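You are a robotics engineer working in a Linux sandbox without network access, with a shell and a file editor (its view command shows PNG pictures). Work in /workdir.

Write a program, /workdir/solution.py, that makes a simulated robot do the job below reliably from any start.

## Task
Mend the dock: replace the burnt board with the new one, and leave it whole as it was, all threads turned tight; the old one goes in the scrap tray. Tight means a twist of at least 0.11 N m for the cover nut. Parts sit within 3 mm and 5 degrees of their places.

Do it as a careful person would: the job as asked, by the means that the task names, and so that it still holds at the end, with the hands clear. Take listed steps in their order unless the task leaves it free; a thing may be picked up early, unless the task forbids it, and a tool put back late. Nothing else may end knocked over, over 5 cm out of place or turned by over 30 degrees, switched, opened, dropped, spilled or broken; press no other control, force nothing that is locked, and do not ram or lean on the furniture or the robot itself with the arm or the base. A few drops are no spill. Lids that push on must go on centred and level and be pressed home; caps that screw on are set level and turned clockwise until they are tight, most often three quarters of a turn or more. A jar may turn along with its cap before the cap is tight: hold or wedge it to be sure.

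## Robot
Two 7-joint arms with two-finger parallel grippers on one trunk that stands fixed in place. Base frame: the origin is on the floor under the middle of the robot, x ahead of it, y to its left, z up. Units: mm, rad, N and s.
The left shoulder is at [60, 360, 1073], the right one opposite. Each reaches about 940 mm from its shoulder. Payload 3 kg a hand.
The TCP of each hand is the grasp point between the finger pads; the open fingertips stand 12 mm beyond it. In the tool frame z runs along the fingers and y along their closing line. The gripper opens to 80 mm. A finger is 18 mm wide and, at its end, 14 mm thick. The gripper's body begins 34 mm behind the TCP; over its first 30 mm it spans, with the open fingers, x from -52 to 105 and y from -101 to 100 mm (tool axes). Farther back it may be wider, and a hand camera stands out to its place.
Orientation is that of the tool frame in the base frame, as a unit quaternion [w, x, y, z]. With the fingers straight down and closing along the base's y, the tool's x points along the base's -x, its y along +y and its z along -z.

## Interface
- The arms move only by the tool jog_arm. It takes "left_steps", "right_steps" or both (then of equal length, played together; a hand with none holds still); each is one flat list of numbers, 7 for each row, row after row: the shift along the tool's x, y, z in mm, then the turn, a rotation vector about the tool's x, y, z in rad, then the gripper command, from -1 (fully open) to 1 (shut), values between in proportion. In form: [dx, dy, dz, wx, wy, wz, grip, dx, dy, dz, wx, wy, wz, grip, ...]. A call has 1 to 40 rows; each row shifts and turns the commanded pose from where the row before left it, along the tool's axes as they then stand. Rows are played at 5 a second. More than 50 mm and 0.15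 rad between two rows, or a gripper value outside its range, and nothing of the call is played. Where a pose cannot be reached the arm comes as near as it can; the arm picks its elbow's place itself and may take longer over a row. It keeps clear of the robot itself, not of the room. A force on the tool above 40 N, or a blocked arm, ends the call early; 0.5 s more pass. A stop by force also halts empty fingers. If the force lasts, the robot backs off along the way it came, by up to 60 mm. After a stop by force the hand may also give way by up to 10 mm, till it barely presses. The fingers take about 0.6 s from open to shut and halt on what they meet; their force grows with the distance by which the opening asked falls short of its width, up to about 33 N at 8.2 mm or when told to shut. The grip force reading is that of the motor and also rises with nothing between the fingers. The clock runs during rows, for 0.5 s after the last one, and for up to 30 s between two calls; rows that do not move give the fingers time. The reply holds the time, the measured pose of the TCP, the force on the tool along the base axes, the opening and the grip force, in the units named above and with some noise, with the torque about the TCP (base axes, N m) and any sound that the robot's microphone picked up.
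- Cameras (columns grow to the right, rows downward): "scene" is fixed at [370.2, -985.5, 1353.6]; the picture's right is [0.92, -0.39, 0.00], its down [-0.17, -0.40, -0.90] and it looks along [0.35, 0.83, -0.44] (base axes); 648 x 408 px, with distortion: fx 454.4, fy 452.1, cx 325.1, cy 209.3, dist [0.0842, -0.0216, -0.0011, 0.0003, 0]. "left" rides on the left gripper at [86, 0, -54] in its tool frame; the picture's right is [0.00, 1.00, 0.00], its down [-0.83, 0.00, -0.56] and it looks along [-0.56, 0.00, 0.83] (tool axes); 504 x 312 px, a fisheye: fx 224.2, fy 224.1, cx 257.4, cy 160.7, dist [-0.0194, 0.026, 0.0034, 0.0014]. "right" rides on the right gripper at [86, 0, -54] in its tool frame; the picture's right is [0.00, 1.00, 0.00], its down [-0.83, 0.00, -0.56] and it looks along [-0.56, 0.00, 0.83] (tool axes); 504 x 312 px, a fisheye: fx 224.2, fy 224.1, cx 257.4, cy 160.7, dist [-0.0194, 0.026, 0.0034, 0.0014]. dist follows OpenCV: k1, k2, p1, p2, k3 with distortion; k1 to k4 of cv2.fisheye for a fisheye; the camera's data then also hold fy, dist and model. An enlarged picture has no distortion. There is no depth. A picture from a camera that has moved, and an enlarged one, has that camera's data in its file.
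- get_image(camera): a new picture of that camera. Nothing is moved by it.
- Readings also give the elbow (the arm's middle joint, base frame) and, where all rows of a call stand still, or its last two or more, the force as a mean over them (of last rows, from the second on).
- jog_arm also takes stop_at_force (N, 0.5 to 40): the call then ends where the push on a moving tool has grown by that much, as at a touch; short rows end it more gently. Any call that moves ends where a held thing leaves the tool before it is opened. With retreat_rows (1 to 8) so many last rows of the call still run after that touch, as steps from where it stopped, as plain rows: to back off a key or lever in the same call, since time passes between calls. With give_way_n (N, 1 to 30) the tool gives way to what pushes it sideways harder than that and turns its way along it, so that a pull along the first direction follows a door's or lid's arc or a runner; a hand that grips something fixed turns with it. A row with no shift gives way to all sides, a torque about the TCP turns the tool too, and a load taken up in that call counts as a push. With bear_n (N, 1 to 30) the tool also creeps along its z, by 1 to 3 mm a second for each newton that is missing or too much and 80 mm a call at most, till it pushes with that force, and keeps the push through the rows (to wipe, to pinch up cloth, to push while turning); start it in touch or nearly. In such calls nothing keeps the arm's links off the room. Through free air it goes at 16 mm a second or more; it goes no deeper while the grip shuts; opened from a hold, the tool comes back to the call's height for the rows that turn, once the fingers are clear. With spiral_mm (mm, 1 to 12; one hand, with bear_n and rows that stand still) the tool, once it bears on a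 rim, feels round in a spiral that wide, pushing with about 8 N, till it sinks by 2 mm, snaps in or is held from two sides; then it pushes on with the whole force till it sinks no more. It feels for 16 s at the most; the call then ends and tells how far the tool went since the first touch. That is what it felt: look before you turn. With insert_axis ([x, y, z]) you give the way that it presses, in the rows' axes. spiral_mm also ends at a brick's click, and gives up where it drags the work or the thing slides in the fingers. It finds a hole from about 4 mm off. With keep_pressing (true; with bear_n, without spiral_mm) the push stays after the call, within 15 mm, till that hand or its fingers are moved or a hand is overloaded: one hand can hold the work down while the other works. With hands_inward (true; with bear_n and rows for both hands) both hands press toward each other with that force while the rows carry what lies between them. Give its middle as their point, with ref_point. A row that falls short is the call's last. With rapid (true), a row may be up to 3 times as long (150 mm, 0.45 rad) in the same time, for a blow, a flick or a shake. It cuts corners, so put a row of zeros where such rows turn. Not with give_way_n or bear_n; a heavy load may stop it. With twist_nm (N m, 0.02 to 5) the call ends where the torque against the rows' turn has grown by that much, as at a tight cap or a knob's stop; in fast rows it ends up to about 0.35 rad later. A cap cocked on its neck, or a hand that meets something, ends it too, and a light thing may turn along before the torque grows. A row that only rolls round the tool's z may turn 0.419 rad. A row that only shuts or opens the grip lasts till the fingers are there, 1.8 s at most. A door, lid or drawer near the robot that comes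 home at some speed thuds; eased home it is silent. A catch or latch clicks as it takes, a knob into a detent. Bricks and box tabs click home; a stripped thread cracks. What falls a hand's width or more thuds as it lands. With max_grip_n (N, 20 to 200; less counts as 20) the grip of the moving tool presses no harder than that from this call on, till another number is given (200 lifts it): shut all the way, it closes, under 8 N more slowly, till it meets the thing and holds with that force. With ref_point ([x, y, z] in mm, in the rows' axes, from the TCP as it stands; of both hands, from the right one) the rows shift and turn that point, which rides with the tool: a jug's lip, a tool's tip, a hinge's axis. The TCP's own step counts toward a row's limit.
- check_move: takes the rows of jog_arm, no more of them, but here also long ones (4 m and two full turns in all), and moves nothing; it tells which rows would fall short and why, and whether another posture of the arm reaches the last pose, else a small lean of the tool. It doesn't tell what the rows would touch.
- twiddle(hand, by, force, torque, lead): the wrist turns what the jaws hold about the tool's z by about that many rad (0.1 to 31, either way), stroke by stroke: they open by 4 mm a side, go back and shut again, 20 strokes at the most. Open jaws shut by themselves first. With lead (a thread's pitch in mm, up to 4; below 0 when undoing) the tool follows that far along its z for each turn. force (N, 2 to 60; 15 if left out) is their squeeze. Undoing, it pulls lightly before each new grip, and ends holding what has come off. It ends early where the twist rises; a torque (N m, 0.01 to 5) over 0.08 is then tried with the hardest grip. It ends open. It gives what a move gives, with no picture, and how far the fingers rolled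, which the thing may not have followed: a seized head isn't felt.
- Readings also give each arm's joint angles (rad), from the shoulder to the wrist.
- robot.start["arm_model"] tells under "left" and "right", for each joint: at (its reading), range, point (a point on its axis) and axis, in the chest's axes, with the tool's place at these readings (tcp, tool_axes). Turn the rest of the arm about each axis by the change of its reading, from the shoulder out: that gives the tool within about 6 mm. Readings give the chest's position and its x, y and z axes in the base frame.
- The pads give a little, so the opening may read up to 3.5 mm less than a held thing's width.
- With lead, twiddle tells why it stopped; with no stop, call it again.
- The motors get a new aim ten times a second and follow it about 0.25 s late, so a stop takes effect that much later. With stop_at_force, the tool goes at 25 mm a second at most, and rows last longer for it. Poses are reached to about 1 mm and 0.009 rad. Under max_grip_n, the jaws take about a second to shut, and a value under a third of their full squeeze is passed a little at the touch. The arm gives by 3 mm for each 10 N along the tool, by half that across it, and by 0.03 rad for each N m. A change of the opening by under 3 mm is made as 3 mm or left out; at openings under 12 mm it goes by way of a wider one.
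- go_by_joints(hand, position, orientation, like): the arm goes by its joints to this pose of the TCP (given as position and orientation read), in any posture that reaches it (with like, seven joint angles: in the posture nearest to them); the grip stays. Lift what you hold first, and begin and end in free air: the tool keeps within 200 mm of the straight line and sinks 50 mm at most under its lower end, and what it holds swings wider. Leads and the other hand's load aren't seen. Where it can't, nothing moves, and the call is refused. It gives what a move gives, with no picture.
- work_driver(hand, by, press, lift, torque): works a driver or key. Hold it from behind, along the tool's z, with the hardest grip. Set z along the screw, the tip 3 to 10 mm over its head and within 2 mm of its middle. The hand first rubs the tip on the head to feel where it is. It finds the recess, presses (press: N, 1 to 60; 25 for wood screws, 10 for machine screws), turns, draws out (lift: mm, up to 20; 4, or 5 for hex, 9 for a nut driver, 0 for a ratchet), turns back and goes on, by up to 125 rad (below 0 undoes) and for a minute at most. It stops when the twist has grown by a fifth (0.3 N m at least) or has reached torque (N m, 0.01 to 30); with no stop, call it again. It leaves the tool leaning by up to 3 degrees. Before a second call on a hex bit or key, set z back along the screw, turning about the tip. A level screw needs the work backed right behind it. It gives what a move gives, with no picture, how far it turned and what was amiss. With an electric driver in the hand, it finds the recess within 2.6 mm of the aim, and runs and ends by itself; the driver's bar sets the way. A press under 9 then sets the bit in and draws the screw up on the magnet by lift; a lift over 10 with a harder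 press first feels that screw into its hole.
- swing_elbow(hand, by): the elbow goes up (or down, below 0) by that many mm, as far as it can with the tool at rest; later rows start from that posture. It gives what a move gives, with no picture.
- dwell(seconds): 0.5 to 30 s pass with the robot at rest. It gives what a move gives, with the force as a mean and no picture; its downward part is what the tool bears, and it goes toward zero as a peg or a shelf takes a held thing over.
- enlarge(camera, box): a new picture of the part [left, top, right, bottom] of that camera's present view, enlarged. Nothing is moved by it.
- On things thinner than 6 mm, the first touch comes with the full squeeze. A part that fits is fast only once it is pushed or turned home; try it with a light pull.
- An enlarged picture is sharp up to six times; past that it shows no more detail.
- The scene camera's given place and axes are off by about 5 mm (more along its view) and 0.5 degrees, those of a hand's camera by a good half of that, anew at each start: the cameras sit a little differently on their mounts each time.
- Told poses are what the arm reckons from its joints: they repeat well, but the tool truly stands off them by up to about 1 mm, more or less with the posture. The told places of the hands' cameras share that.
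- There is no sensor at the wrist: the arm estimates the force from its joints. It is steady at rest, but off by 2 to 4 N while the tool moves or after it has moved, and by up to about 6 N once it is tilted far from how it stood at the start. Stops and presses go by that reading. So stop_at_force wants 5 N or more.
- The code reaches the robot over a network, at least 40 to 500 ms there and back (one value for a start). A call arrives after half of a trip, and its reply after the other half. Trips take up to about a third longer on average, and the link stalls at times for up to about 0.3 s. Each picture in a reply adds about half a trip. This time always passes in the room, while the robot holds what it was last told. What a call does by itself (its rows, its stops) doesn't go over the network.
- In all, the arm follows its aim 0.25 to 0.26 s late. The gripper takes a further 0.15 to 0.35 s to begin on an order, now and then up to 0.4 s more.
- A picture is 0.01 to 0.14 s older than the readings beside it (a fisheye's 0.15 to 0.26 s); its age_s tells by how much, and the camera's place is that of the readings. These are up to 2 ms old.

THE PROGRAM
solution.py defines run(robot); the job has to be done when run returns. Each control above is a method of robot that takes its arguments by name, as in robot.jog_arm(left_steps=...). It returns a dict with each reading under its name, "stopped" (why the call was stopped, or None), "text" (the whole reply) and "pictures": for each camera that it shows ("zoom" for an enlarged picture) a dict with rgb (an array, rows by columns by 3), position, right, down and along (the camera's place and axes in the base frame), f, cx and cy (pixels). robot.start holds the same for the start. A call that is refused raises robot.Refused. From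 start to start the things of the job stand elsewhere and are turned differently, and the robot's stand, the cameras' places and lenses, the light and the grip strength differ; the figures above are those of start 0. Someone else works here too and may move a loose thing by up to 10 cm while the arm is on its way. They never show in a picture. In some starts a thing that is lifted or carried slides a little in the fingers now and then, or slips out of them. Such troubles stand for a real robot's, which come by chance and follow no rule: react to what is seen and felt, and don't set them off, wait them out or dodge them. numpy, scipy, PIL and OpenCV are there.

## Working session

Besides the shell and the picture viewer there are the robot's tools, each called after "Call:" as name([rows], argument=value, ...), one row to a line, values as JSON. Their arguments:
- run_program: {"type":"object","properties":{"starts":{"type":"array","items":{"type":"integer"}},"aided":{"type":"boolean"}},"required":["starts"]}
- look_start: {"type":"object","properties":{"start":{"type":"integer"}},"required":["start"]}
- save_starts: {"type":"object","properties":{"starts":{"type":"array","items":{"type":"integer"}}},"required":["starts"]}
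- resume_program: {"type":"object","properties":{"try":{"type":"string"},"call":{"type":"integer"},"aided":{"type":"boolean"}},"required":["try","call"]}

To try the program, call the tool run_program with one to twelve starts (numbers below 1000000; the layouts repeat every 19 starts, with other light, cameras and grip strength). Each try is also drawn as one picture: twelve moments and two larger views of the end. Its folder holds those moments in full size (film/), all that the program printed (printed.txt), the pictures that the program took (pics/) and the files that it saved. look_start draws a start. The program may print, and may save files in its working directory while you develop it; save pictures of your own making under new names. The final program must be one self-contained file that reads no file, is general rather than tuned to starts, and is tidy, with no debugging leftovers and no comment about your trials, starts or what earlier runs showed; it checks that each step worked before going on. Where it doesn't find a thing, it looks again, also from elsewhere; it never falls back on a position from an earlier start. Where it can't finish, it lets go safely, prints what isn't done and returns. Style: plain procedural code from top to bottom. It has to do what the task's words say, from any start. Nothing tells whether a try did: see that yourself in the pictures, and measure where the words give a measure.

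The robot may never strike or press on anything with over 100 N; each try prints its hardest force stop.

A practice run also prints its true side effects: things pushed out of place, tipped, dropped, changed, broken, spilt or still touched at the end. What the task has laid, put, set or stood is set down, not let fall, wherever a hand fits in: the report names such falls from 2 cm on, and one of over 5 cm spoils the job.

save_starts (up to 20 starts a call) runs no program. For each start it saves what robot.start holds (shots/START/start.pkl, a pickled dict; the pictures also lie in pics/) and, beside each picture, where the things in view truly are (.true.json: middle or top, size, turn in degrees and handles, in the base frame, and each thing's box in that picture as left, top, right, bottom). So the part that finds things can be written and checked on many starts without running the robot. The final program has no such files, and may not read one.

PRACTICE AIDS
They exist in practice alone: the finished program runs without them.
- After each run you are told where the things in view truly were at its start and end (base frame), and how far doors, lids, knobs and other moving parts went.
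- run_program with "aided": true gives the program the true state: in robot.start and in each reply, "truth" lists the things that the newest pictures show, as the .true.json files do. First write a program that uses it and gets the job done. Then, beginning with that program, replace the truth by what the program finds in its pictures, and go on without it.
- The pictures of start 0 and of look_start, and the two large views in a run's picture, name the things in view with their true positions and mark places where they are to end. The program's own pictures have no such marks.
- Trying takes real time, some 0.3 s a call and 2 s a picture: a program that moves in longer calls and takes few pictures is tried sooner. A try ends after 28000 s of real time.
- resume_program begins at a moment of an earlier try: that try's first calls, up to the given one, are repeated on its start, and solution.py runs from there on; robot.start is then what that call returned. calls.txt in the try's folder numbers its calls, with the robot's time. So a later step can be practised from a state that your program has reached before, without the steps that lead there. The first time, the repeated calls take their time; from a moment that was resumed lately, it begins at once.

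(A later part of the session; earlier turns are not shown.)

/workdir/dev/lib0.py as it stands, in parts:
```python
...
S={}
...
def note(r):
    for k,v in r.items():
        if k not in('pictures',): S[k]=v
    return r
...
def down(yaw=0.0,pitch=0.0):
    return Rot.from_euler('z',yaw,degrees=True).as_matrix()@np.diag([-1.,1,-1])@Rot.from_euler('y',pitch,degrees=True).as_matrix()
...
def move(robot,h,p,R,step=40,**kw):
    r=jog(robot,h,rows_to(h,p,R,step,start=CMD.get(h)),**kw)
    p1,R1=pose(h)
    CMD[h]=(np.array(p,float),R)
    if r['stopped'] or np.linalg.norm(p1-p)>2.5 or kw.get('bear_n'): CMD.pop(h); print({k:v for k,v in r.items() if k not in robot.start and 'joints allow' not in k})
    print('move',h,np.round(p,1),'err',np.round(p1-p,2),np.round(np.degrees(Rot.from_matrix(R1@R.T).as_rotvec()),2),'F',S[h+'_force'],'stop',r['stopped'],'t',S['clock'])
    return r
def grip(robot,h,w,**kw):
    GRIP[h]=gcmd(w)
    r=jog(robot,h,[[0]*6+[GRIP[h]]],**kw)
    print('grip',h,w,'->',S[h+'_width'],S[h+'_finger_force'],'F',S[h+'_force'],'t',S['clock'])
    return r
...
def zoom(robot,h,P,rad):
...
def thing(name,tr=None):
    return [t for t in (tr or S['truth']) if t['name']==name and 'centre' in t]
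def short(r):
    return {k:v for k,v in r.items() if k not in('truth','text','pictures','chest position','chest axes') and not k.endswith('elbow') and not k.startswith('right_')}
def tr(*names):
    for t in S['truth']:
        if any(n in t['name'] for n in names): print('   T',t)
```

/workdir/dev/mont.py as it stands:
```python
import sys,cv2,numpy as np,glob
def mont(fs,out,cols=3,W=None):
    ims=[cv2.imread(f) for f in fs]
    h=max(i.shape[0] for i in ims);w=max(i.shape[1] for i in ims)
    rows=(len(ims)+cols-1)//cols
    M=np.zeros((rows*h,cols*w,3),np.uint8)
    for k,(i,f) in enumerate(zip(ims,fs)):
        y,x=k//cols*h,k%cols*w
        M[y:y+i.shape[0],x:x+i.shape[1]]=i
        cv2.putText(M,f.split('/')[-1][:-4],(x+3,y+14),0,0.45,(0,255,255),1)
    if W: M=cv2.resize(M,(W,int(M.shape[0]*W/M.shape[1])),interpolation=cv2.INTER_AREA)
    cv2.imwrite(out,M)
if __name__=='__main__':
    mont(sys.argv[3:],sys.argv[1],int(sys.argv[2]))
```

Call:
resume_program(try="009_start1", call=184, aided=true)

```text
start 1: the program ran to its end; ended at 656 s after 68 calls; force stops 0; side effects: dock nut0 is still touched; picture: runs/010_start1/film.png
truly, at the start (base frame, mm): dock housing middle [653.0, 141.0, 881.0], turned -95.0 degrees; new board middle [640.0, 360.0, 866.0], turned -21.0 degrees; dock cover middle [653.0, 141.0, 904.0], turned -95.0 degrees; cover nut middle [658.0, 197.0, 902.0], turned -95.0 degrees; cover nut middle [648.0, 85.0, 902.0], turned -95.0 degrees; scrap tray top [611.0, -26.0, 862.0], turned -152.0 degrees; foam pad middle [633.0, 287.0, 862.0], turned -90.0 degrees; scrap tray middle [611.0, -26.0, 870.0], turned -152.0 degrees; dock leaflet middle [629.0, -429.0, 983.0], turned -89.0 degrees; repair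 mat middle [634.0, 127.0, 854.0], turned -90.0 degrees; front panel middle [880.0, 17.0, 856.0], turned -86.0 degrees; needle file middle [781.0, 109.0, 855.0], turned -90.0 degrees
truly, at the end (base frame, mm): dock housing middle [654.0, 141.0, 881.0], turned -95.0 degrees; shield can middle [653.0, 141.0, 876.0], turned -95.0 degrees; dock cover middle [580.0, 534.0, 861.0], turned -92.0 degrees; cover nut middle [659.0, 197.0, 907.0], turned -117.0 degrees; cover nut middle [571.0, 220.0, 863.0], turned -102.0 degrees; burnt board middle [611.0, -27.0, 870.0], turned -96.0 degrees; scrap tray top [611.0, -25.0, 862.0], turned -152.0 degrees; repair mat middle [634.0, 128.0, 854.0], turned -90.0 degrees; foam pad middle [633.0, 288.0, 862.0], turned -90.0 degrees; needle file middle [781.0, 109.0, 855.0], turned -90.0 degrees; rewind key switch middle [800.0, 149.0, 861.0], slid to -0.0 (shut 0.0, open 0.0); keyboard circuit board middle [846.0, 123.0, 857.0], turned -88.0 degrees; blanking cap middle [863.0, 152.0, 860.0], turned -88.0 degrees; printed spacer block middle [820.0, 350.0, 857.0], turned -85.0 degrees; scrap tray middle [611.0, -25.0, 870.0], turned -152.0 degrees; front panel middle [880.0, 17.0, 856.0], turned -86.0 degrees
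truly, parts that move: escape key switch slides from 0 (shut) to 0 (open) mm: -0 at the start, -0 to -0 on the way, -0 at the end; tilde key switch slides from 0 (shut) to 0 (open) mm: -0 at the start, -0 to -0 on the way, -0 at the end; tab key switch slides from 0 (shut) to 0 (open) mm: -0 at the start, -0 to -0 on the way, -0 at the end; quote key switch slides from 0 (shut) to 0 (open) mm: -0 at the start, -0 to -0 on the way, -0 at the end; rewind key switch slides from 0 (shut) to 0 (open) mm: -0 at the start, -0 to -0 on the way, -0 at the end; function key switch slides from 0 (shut) to 0 (open) mm: -0 at the start, -0 to -0 on the way, -0 at the end; shift key switch slides from 0 (shut) to 0 (open) mm: -0 at the start, -0 to -0 on the way, -0 at the end; control key switch slides from 0 (shut) to 0 (open) mm: -0 at the start, -0 to -0 on the way, -0 at the end
 -92.0, 'tilt': 0, 'foot_top_z': [850.0, 872.0]}
   T {'name': 'cover nut', 'centre': [570.0, 261.0, 863.0], 'size': [18.0, 18.0, 11.0], 'yaw': -117.0, 'tilt': 0, 'foot_top_z': [858.0, 869.0]}
   T {'name': 'cover nut', 'centre': [571.0, 220.0, 863.0], 'size': [18.0, 18.0, 11.0], 'yaw': -102.0, 'tilt': 0, 'foot_top_z': [858.0, 869.0]}
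grip left 70 -> 66.0 0.1 F [-1.2, -0.8, 0.5] t 639.8
{}
move left [652.3 141.  950. ] err [ 0.3  0.2 -4. ] [0.08 0.08 0.07] F [1.2, -1.3, -9.2] stop None t 640.7
zoom [112, 90, 402, 272] 299.2
grip left 32 -> 32.0 0.1 F [0.4, -1.0, 0.6] t 642.4
move left [570.  260.6 920. ] err [-0.2 -0.2 -0.5] [0.   0.   0.07] F [0.2, 0.1, 0.1] stop None t 645.4
zoom [216, 149, 299, 201] 1329.0
move left [570.  260.6 871.5] err [-0.2  0.2 -0.2] [ 0.    0.   -0.16] F [0.0, -0.2, 1.2] stop None t 648.0
grip left 0 -> 16.3 21.7 F [0.3, 0.0, 0.9] t 649.1
move left [570.  260.6 935. ] err [-0.6  0.2 -0.4] [ 0.11 -0.   -0.16] F [0.3, 0.0, -0.9] stop None t 650.1
zoom [206, 208, 308, 272] 991.2
move left [657.7 196.7 935. ] err [ 0.03 -0.34 -0.2 ] [ 0.11 -0.   -0.16] F [-0.2, -1.2, 1.1] stop None t 651.4
zoom [214, 174, 302, 229] 1223.4
move left [657.7 196.7 923. ] err [ 0.03 -0.34 -0.3 ] [-0.   -0.11 -0.04] F [-0.6, -1.5, 1.8] stop None t 652.2
zoom [210, 193, 306, 253] 1087.8
{'stopped in row 13 (left hand)': "the force on the tool changed by as much as was asked; the commanded pose now lies on the row's line, as far along as the tool got"}
move left [657.7 196.7 908. ] err [0.53 0.36 6.7 ] [-0.   -0.11 -0.04] F [0.9, -1.6, 1.2] stop stopped in row 13 (left hand): the force on the tool changed by as much as was asked; the commanded pose now lies on the row's line, as far along as the tool got t 655.5
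zoom [206, 204, 307, 267] 1010.3
   T {'name': 'dock housing', 'centre': [654.0, 141.0, 881.0], 'size': [140.0, 100.0, 47.0], 'yaw': -95.0, 'tilt': 0, 'foot_top_z': [858.0, 905.0]}
   T {'name': 'shield can', 'centre': [653.0, 141.0, 876.0], 'size': [70.0, 52.0, 27.0], 'yaw': -95.0, 'tilt': 0, 'foot_top_z': [863.0, 889.0]}
   T {'name': 'dock cover', 'centre': [580.0, 534.0, 861.0], 'size': [140.0, 100.0, 22.0], 'yaw': -92.0, 'tilt': 0, 'foot_top_z': [850.0, 872.0]}
   T {'name': 'cover nut', 'centre': [659.0, 197.0, 907.0], 'size': [18.0, 18.0, 11.0], 'yaw': -117.0, 'tilt': 0, 'foot_top_z': [902.0, 913.0]}
   T {'name': 'cover nut', 'centre': [571.0, 220.0, 863.0], 'size': [18.0, 18.0, 11.0], 'yaw': -102.0, 'tilt': 0, 'foot_top_z': [858.0, 869.0]}
```

```bash
cd /workdir; cat runs/010_start1/calls.txt | tail -1; cut -c1-200 runs/010_start1/printed.txt | grep -v -e right_ -e chest -e keyboard -e audio -e ^zoom;  python3 dev/mont.py pics/z.png 5 $(ls runs/010_start1/pics/*zoom.png | tail -25)
```

```text
252 655.6 s get_image
move right [ 500 -450 1200] err [0.2 0.3 0. ] [0.11 0.   0.  ] F [-0.3, 0.6, -0.2] stop None t 577.0
grip left 36 -> 36.0 0.0 F [-0.1, -2.1, 1.5] t 578.4
move left [637.9 360.8 930. ] err [ 0.3  0.3 -0.7] [-0.28 -0.19 -0.19] F [-0.4, -1.5, 2.1] stop None t 580.1
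move left [637.9 360.8 930. ] err [ 0.2 -0.1 -1.3] [-0.09  0.13  0.02] F [0.0, -1.0, -0.4] stop None t 583.2
move left [637.9 360.8 890. ] err [-0.1  0.  -1.3] [-0.25 -0.07  0.13] F [0.4, -2.9, 0.3] stop None t 584.1
{'stopped in row 6 (left hand)': "the force on the tool changed by as much as was asked; the commanded pose now lies on the row's line, as far along as the tool got"}
move left [637.9 360.8 874.5] err [ 0.2 -0.2  3.3] [-0.34  0.06  0.13] F [1.7, 0.4, 0.2] stop stopped in row 6 (left hand): the force on the tool changed by as much as was asked; the commanded pose no
grip left 0 -> 19.4 22.0 F [1.3, 0.4, 0.0] t 587.3
move left [637.9 360.8 935. ] err [-0.3  0.1 -0.7] [0.13 0.09 0.13] F [-0.6, -1.6, -1.8] stop None t 588.3
move left [652.5 143.3 935. ] err [-0.52  0.01 -0.9 ] [ 0.16 -0.01  0.23] F [-0.6, -1.1, -0.2] stop None t 590.9
move left [652.5 143.3 895. ] err [-1.02  0.41  0.1 ] [ 0.24 -0.09 -0.34] F [1.0, -0.6, -0.2] stop None t 591.8
   T {'name': 'dock housing', 'centre': [652.0, 141.0, 881.0], 'size': [140.0, 100.0, 47.0], 'yaw': -96.0, 'tilt': 0, 'foot_top_z': [858.0, 905.0]}
   T {'name': 'new board', 'centre': [652.0, 142.0, 882.0], 'size': [60.0, 42.0, 16.0], 'yaw': -96.0, 'tilt': 1, 'foot_top_z': [874.0, 890.0]}
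{'stopped in row 10 (left hand)': "the force on the tool changed by as much as was asked; the commanded pose now lies on the row's line, as far along as the tool got"}
move left [652.5 143.3 880. ] err [-0.32  0.01  8.2 ] [ 0.16 -0.01 -0.34] F [0.0, -1.4, 1.5] stop stopped in row 10 (left hand): the force on the tool changed by as much as was asked; the commanded po
   T {'name': 'dock housing', 'centre': [652.0, 141.0, 881.0], 'size': [140.0, 100.0, 47.0], 'yaw': -96.0, 'tilt': 0, 'foot_top_z': [858.0, 905.0]}
   T {'name': 'new board', 'centre': [652.0, 142.0, 876.0], 'size': [60.0, 42.0, 16.0], 'yaw': -96.0, 'tilt': 1, 'foot_top_z': [868.0, 884.0]}
grip left 32 -> 32.3 0.1 F [-0.2, -1.6, 1.0] t 595.8
move left [652.3 141.  930. ] err [-0.3  0.2 -0.4] [-0.25 -0.23  0.23] F [0.2, -0.8, -0.1] stop None t 596.8
move left [652.3 141.  930. ] err [ 0.5  0.4 -0.2] [-0.34  0.02  0.34] F [0.2, -1.0, 0.2] stop None t 599.9
   T {'name': 'dock housing', 'centre': [652.0, 141.0, 881.0], 'size': [140.0, 100.0, 47.0], 'yaw': -96.0, 'tilt': 0, 'foot_top_z': [858.0, 905.0]}
   T {'name': 'new board', 'centre': [652.0, 142.0, 876.0], 'size': [60.0, 42.0, 16.0], 'yaw': -96.0, 'tilt': 0, 'foot_top_z': [868.0, 884.0]}
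grip left 70 -> 70.4 0.0 F [-0.3, -1.5, 0.3] t 601.2
move left [739.3 481.  930. ] err [-0.9  0.4  0.2] [-0.4   0.1  -0.19] F [0.9, -0.1, -0.5] stop None t 604.2
move left [739.3 481.  878. ] err [-1.4  0.2 -0.3] [-0.32  0.01  0.22] F [-0.5, -1.2, 1.0] stop None t 606.9
grip left 0 -> 51.3 21.5 F [-0.3, -1.1, 0.9] t 609.0
move left [739.3 481.  945. ] err [-0.9  0.7 -0.9] [-0.24  0.09  0.22] F [0.6, -1.1, -0.4] stop None t 610.0
move left [652.3 141.  945. ] err [-0.4  0.3 -0.3] [-0.09 -0.24 -0.01] F [0.1, -0.1, -0.3] stop None t 612.3
move left [652.3 141.  908. ] err [-0.7 -0.3  0.3] [-0.09 -0.24 -0.09] F [0.2, -2.0, 1.9] stop None t 613.2
{'stopped in row 18 (left hand)': "the force on the tool changed by as much as was asked; the commanded pose now lies on the row's line, as far along as the tool got"}
move left [652.3 141.  885. ] err [-0.9  0.1  8.7] [-0.08 -0.08 -0.09] F [0.1, 0.2, 1.9] stop stopped in row 18 (left hand): the force on the tool changed by as much as was asked; the commanded pose n
   T {'name': 'dock housing', 'centre': [652.0, 141.0, 881.0], 'size': [140.0, 100.0, 47.0], 'yaw': -96.0, 'tilt': 0, 'foot_top_z': [858.0, 905.0]}
   T {'name': 'new board', 'centre': [652.0, 142.0, 876.0], 'size': [60.0, 42.0, 16.0], 'yaw': -96.0, 'tilt': 0, 'foot_top_z': [868.0, 884.0]}
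   T {'name': 'shield can', 'centre': [652.0, 141.0, 876.0], 'size': [70.0, 52.0, 27.0], 'yaw': -96.0, 'tilt': 0, 'foot_top_z': [863.0, 890.0]}
grip left 58 -> 58.1 0.0 F [0.3, 0.6, 1.8] t 619.1
move left [652.3 141.  950. ] err [ 0.2  0.4 -0.2] [-0.01 -0.16 -0.01] F [1.6, -1.4, 1.2] stop None t 620.1
grip left 72 -> 72.1 0.1 F [1.1, -2.5, 0.7] t 621.3
move left [640.  500.6 930. ] err [-0.9  0.5 -0.5] [-0.25 -0.07  0.11] F [1.3, -0.4, 1.7] stop None t 623.9
{'stopped in row 2 (left hand)': "the force on the tool changed by as much as was asked; the commanded pose now lies on the row's line, as far along as the tool got"}
move left [640.  500.6 869. ] err [-0.2  0.5 15.3] [-0.16  0.01  0.11] F [-0.8, 0.7, 0.4] stop stopped in row 2 (left hand): the force on the tool changed by as much as was asked; the commanded pose n
grip left 0 -> 0.0 17.5 F [-0.1, 0.4, 0.0] t 628.3
move left [640.  500.6 935. ] err [-0.3  0.3 -0.7] [-0.08 -0.08  0.19] F [0.0, -0.4, -0.6] stop None t 629.3
move left [652.3 141.  935. ] err [ 0.7  0.8 -1.2] [0.25 0.07 0.07] F [0.4, -0.9, -0.1] stop None t 631.7
move left [652.3 141.  905. ] err [ 0.7  0.2 -1. ] [ 0.16 -0.01  0.07] F [-1.1, -0.9, 0.8] stop None t 638.3
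   T {'name': 'dock housing', 'centre': [652.0, 141.0, 881.0], 'size': [140.0, 100.0, 47.0], 'yaw': -96.0, 'tilt': 0, 'foot_top_z': [858.0, 905.0]}
   T {'name': 'shield can', 'centre': [652.0, 141.0, 876.0], 'size': [70.0, 52.0, 27.0], 'yaw': -96.0, 'tilt': 0, 'foot_top_z': [863.0, 889.0]}
   T {'name': 'dock cover', 'centre': [580.0, 534.0, 861.0], 'size': [140.0, 100.0, 22.0], 'yaw': -92.0, 'tilt': 0, 'foot_top_z': [850.0, 872.0]}
   T {'name': 'cover nut', 'centre': [570.0, 261.0, 863.0], 'size': [18.0, 18.0, 11.0], 'yaw': -117.0, 'tilt': 0, 'foot_top_z': [858.0, 869.0]}
   T {'name': 'cover nut', 'centre': [571.0, 220.0, 863.0], 'size': [18.0, 18.0, 11.0], 'yaw': -102.0, 'tilt': 0, 'foot_top_z': [858.0, 869.0]}
grip left 70 -> 66.0 0.1 F [-1.2, -0.8, 0.5] t 639.8
{}
move left [652.3 141.  950. ] err [ 0.3  0.2 -4. ] [0.08 0.08 0.07] F [1.2, -1.3, -9.2] stop None t 640.7
grip left 32 -> 32.0 0.1 F [0.4, -1.0, 0.6] t 642.4
move left [570.  260.6 920. ] err [-0.2 -0.2 -0.5] [0.   0.   0.07] F [0.2, 0.1, 0.1] stop None t 645.4
move left [570.  260.6 871.5] err [-0.2  0.2 -0.2] [ 0.    0.   -0.16] F [0.0, -0.2, 1.2] stop None t 648.0
grip left 0 -> 16.3 21.7 F [0.3, 0.0, 0.9] t 649.1
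move left [570.  260.6 935. ] err [-0.6  0.2 -0.4] [ 0.11 -0.   -0.16] F [0.3, 0.0, -0.9] stop None t 650.1
move left [657.7 196.7 935. ] err [ 0.03 -0.34 -0.2 ] [ 0.11 -0.   -0.16] F [-0.2, -1.2, 1.1] stop None t 651.4
move left [657.7 196.7 923. ] err [ 0.03 -0.34 -0.3 ] [-0.   -0.11 -0.04] F [-0.6, -1.5, 1.8] stop None t 652.2
{'stopped in row 13 (left hand)': "the force on the tool changed by as much as was asked; the commanded pose now lies on the row's line, as far along as the tool got"}
move left [657.7 196.7 908. ] err [0.53 0.36 6.7 ] [-0.   -0.11 -0.04] F [0.9, -1.6, 1.2] stop stopped in row 13 (left hand): the force on the tool changed by as much as was asked; the commanded pose 
   T {'name': 'dock housing', 'centre': [654.0, 141.0, 881.0], 'size': [140.0, 100.0, 47.0], 'yaw': -95.0, 'tilt': 0, 'foot_top_z': [858.0, 905.0]}
   T {'name': 'shield can', 'centre': [653.0, 141.0, 876.0], 'size': [70.0, 52.0, 27.0], 'yaw': -95.0, 'tilt': 0, 'foot_top_z': [863.0, 889.0]}
   T {'name': 'dock cover', 'centre': [580.0, 534.0, 861.0], 'size': [140.0, 100.0, 22.0], 'yaw': -92.0, 'tilt': 0, 'foot_top_z': [850.0, 872.0]}
   T {'name': 'cover nut', 'centre': [659.0, 197.0, 907.0], 'size': [18.0, 18.0, 11.0], 'yaw': -117.0, 'tilt': 0, 'foot_top_z': [902.0, 913.0]}
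   T {'name': 'cover nut', 'centre': [571.0, 220.0, 863.0], 'size': [18.0, 18.0, 11.0], 'yaw': -102.0, 'tilt': 0, 'foot_top_z': [858.0, 869.0]}
```

View /workdir/pics/z.png

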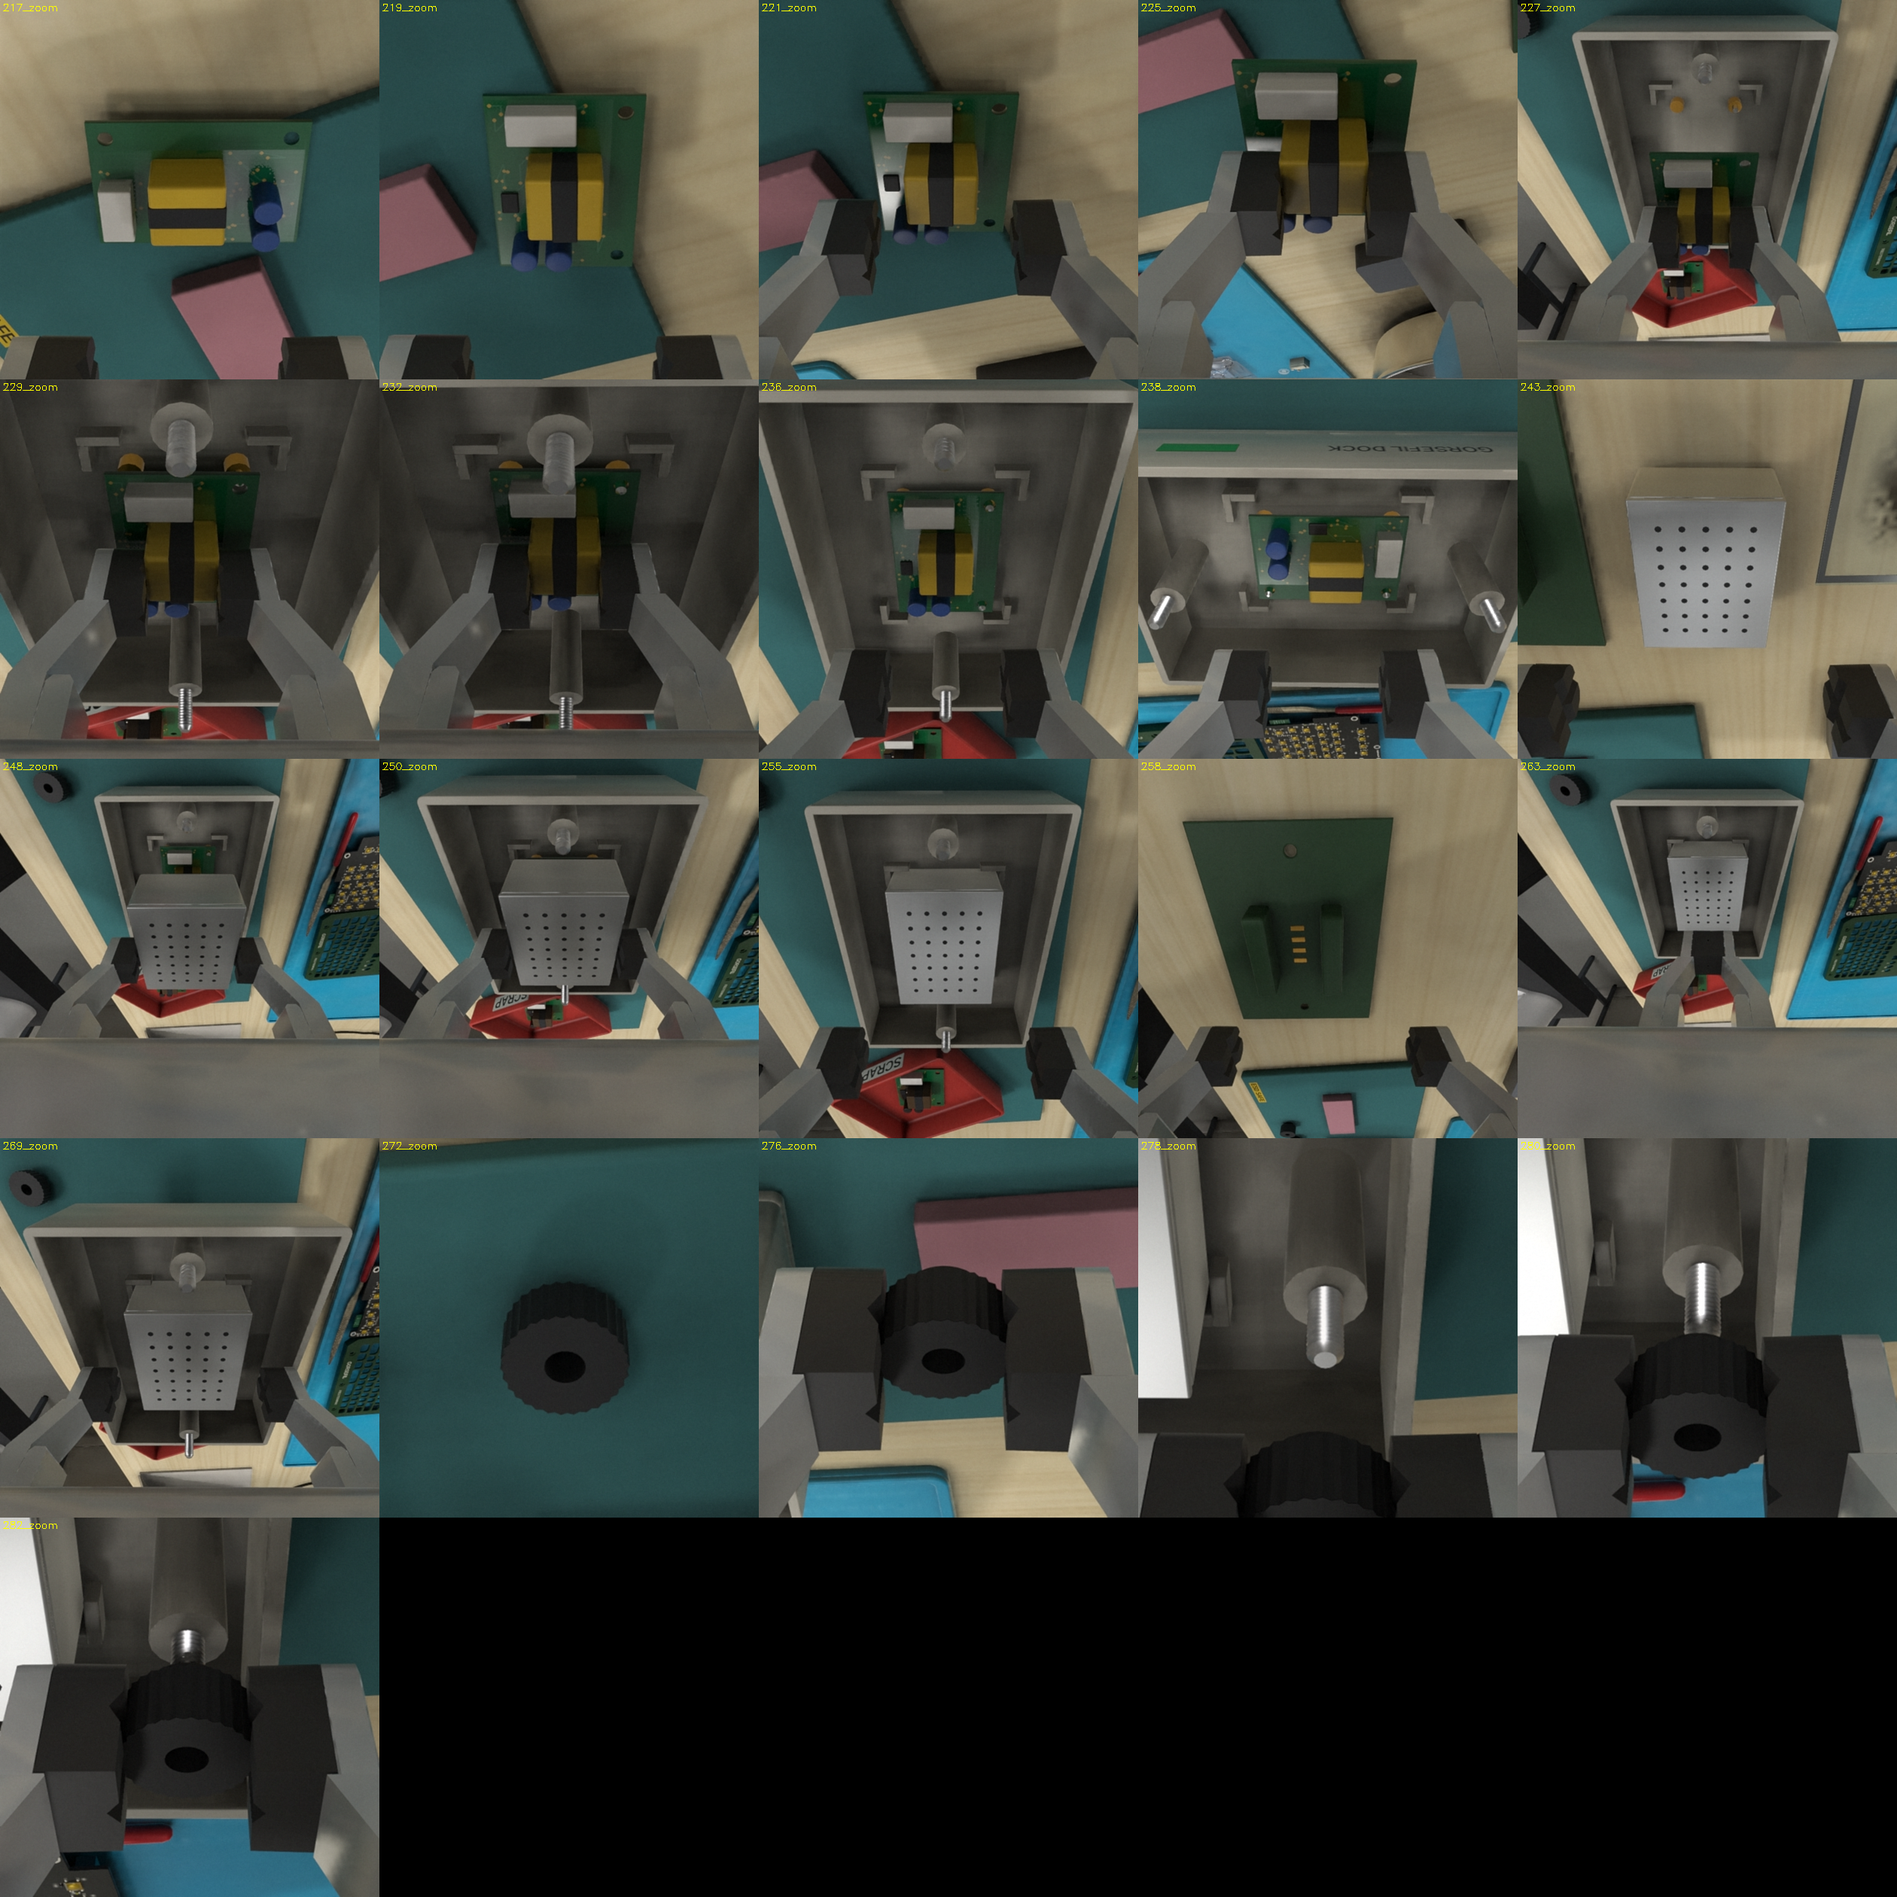

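```bash
cd /workdir; cat > dev/e9.py <<'E'
import pickle
def run(robot):
    note(robot.start)
    T=robot.start['truth']
    dk=thing('dock housing',T)[0]
    d=np.array(dk['centre'])*[1,1,0]; b=np.array(thing('new board',T)[0]['centre']); Z=np.array([0,0,1.])
    y0=dk['yaw']+90
    h='left' if np.hypot(d[0]-60,d[1]-360)<775 else 'right'
    o='right' if h=='left' else 'left'; sg=1 if h=='left' else -1
    move(robot,o,[450,-sg*500,1200],down(0))
    move(robot,h,[d[0]-40,d[1],1080],down(0,15))
    robot.get_image(camera=h)
    for dy in(-170,0,170): zoom(robot,h,d+[0,dy,860],75)
    for yaw in (0,-90*sg,-170*sg):
        move(robot,h,d+950*Z,down(y0+yaw))
        robot.get_image(camera=h)
        zoom(robot,h,d+897*Z,55)
    move(robot,h,d+950*Z,down(y0-90*sg))
    n=d+Rot.from_euler('z',y0+90,degrees=True).apply([56*sg,0,0])
    if h=='right': n=d+Rot.from_euler('z',y0+90,degrees=True).apply([-56,0,0])
    grip(robot,h,30)
    move(robot,h,n+935*Z,down(y0-90*sg))
    zoom(robot,h,n+902*Z,15)
    move(robot,h,n+910.5*Z,down(y0-90*sg),stop_at_force=10)
    print(S['text'])
    k=int(dk['centre'][0])%4
    def show():
        note(robot.get_image(camera=h));tr('nut','housing')
    show()
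    r=note(robot.twiddle(hand=h,by=-2.0,force=30,lead=-0.8));print(short(r));show()
    for tq in [0.06,0.12,0.2,0.3,0.45][:]:
        r=note(robot.twiddle(hand=h,by=4.0,force=30,lead=0.8,torque=tq));print(tq,{k:v for k,v in short(r).items() if k not in robot.start or k in('stopped','clock')});show()
E
cat dev/lib0.py dev/e9.py > solution.py
```

```text
(no output)
```

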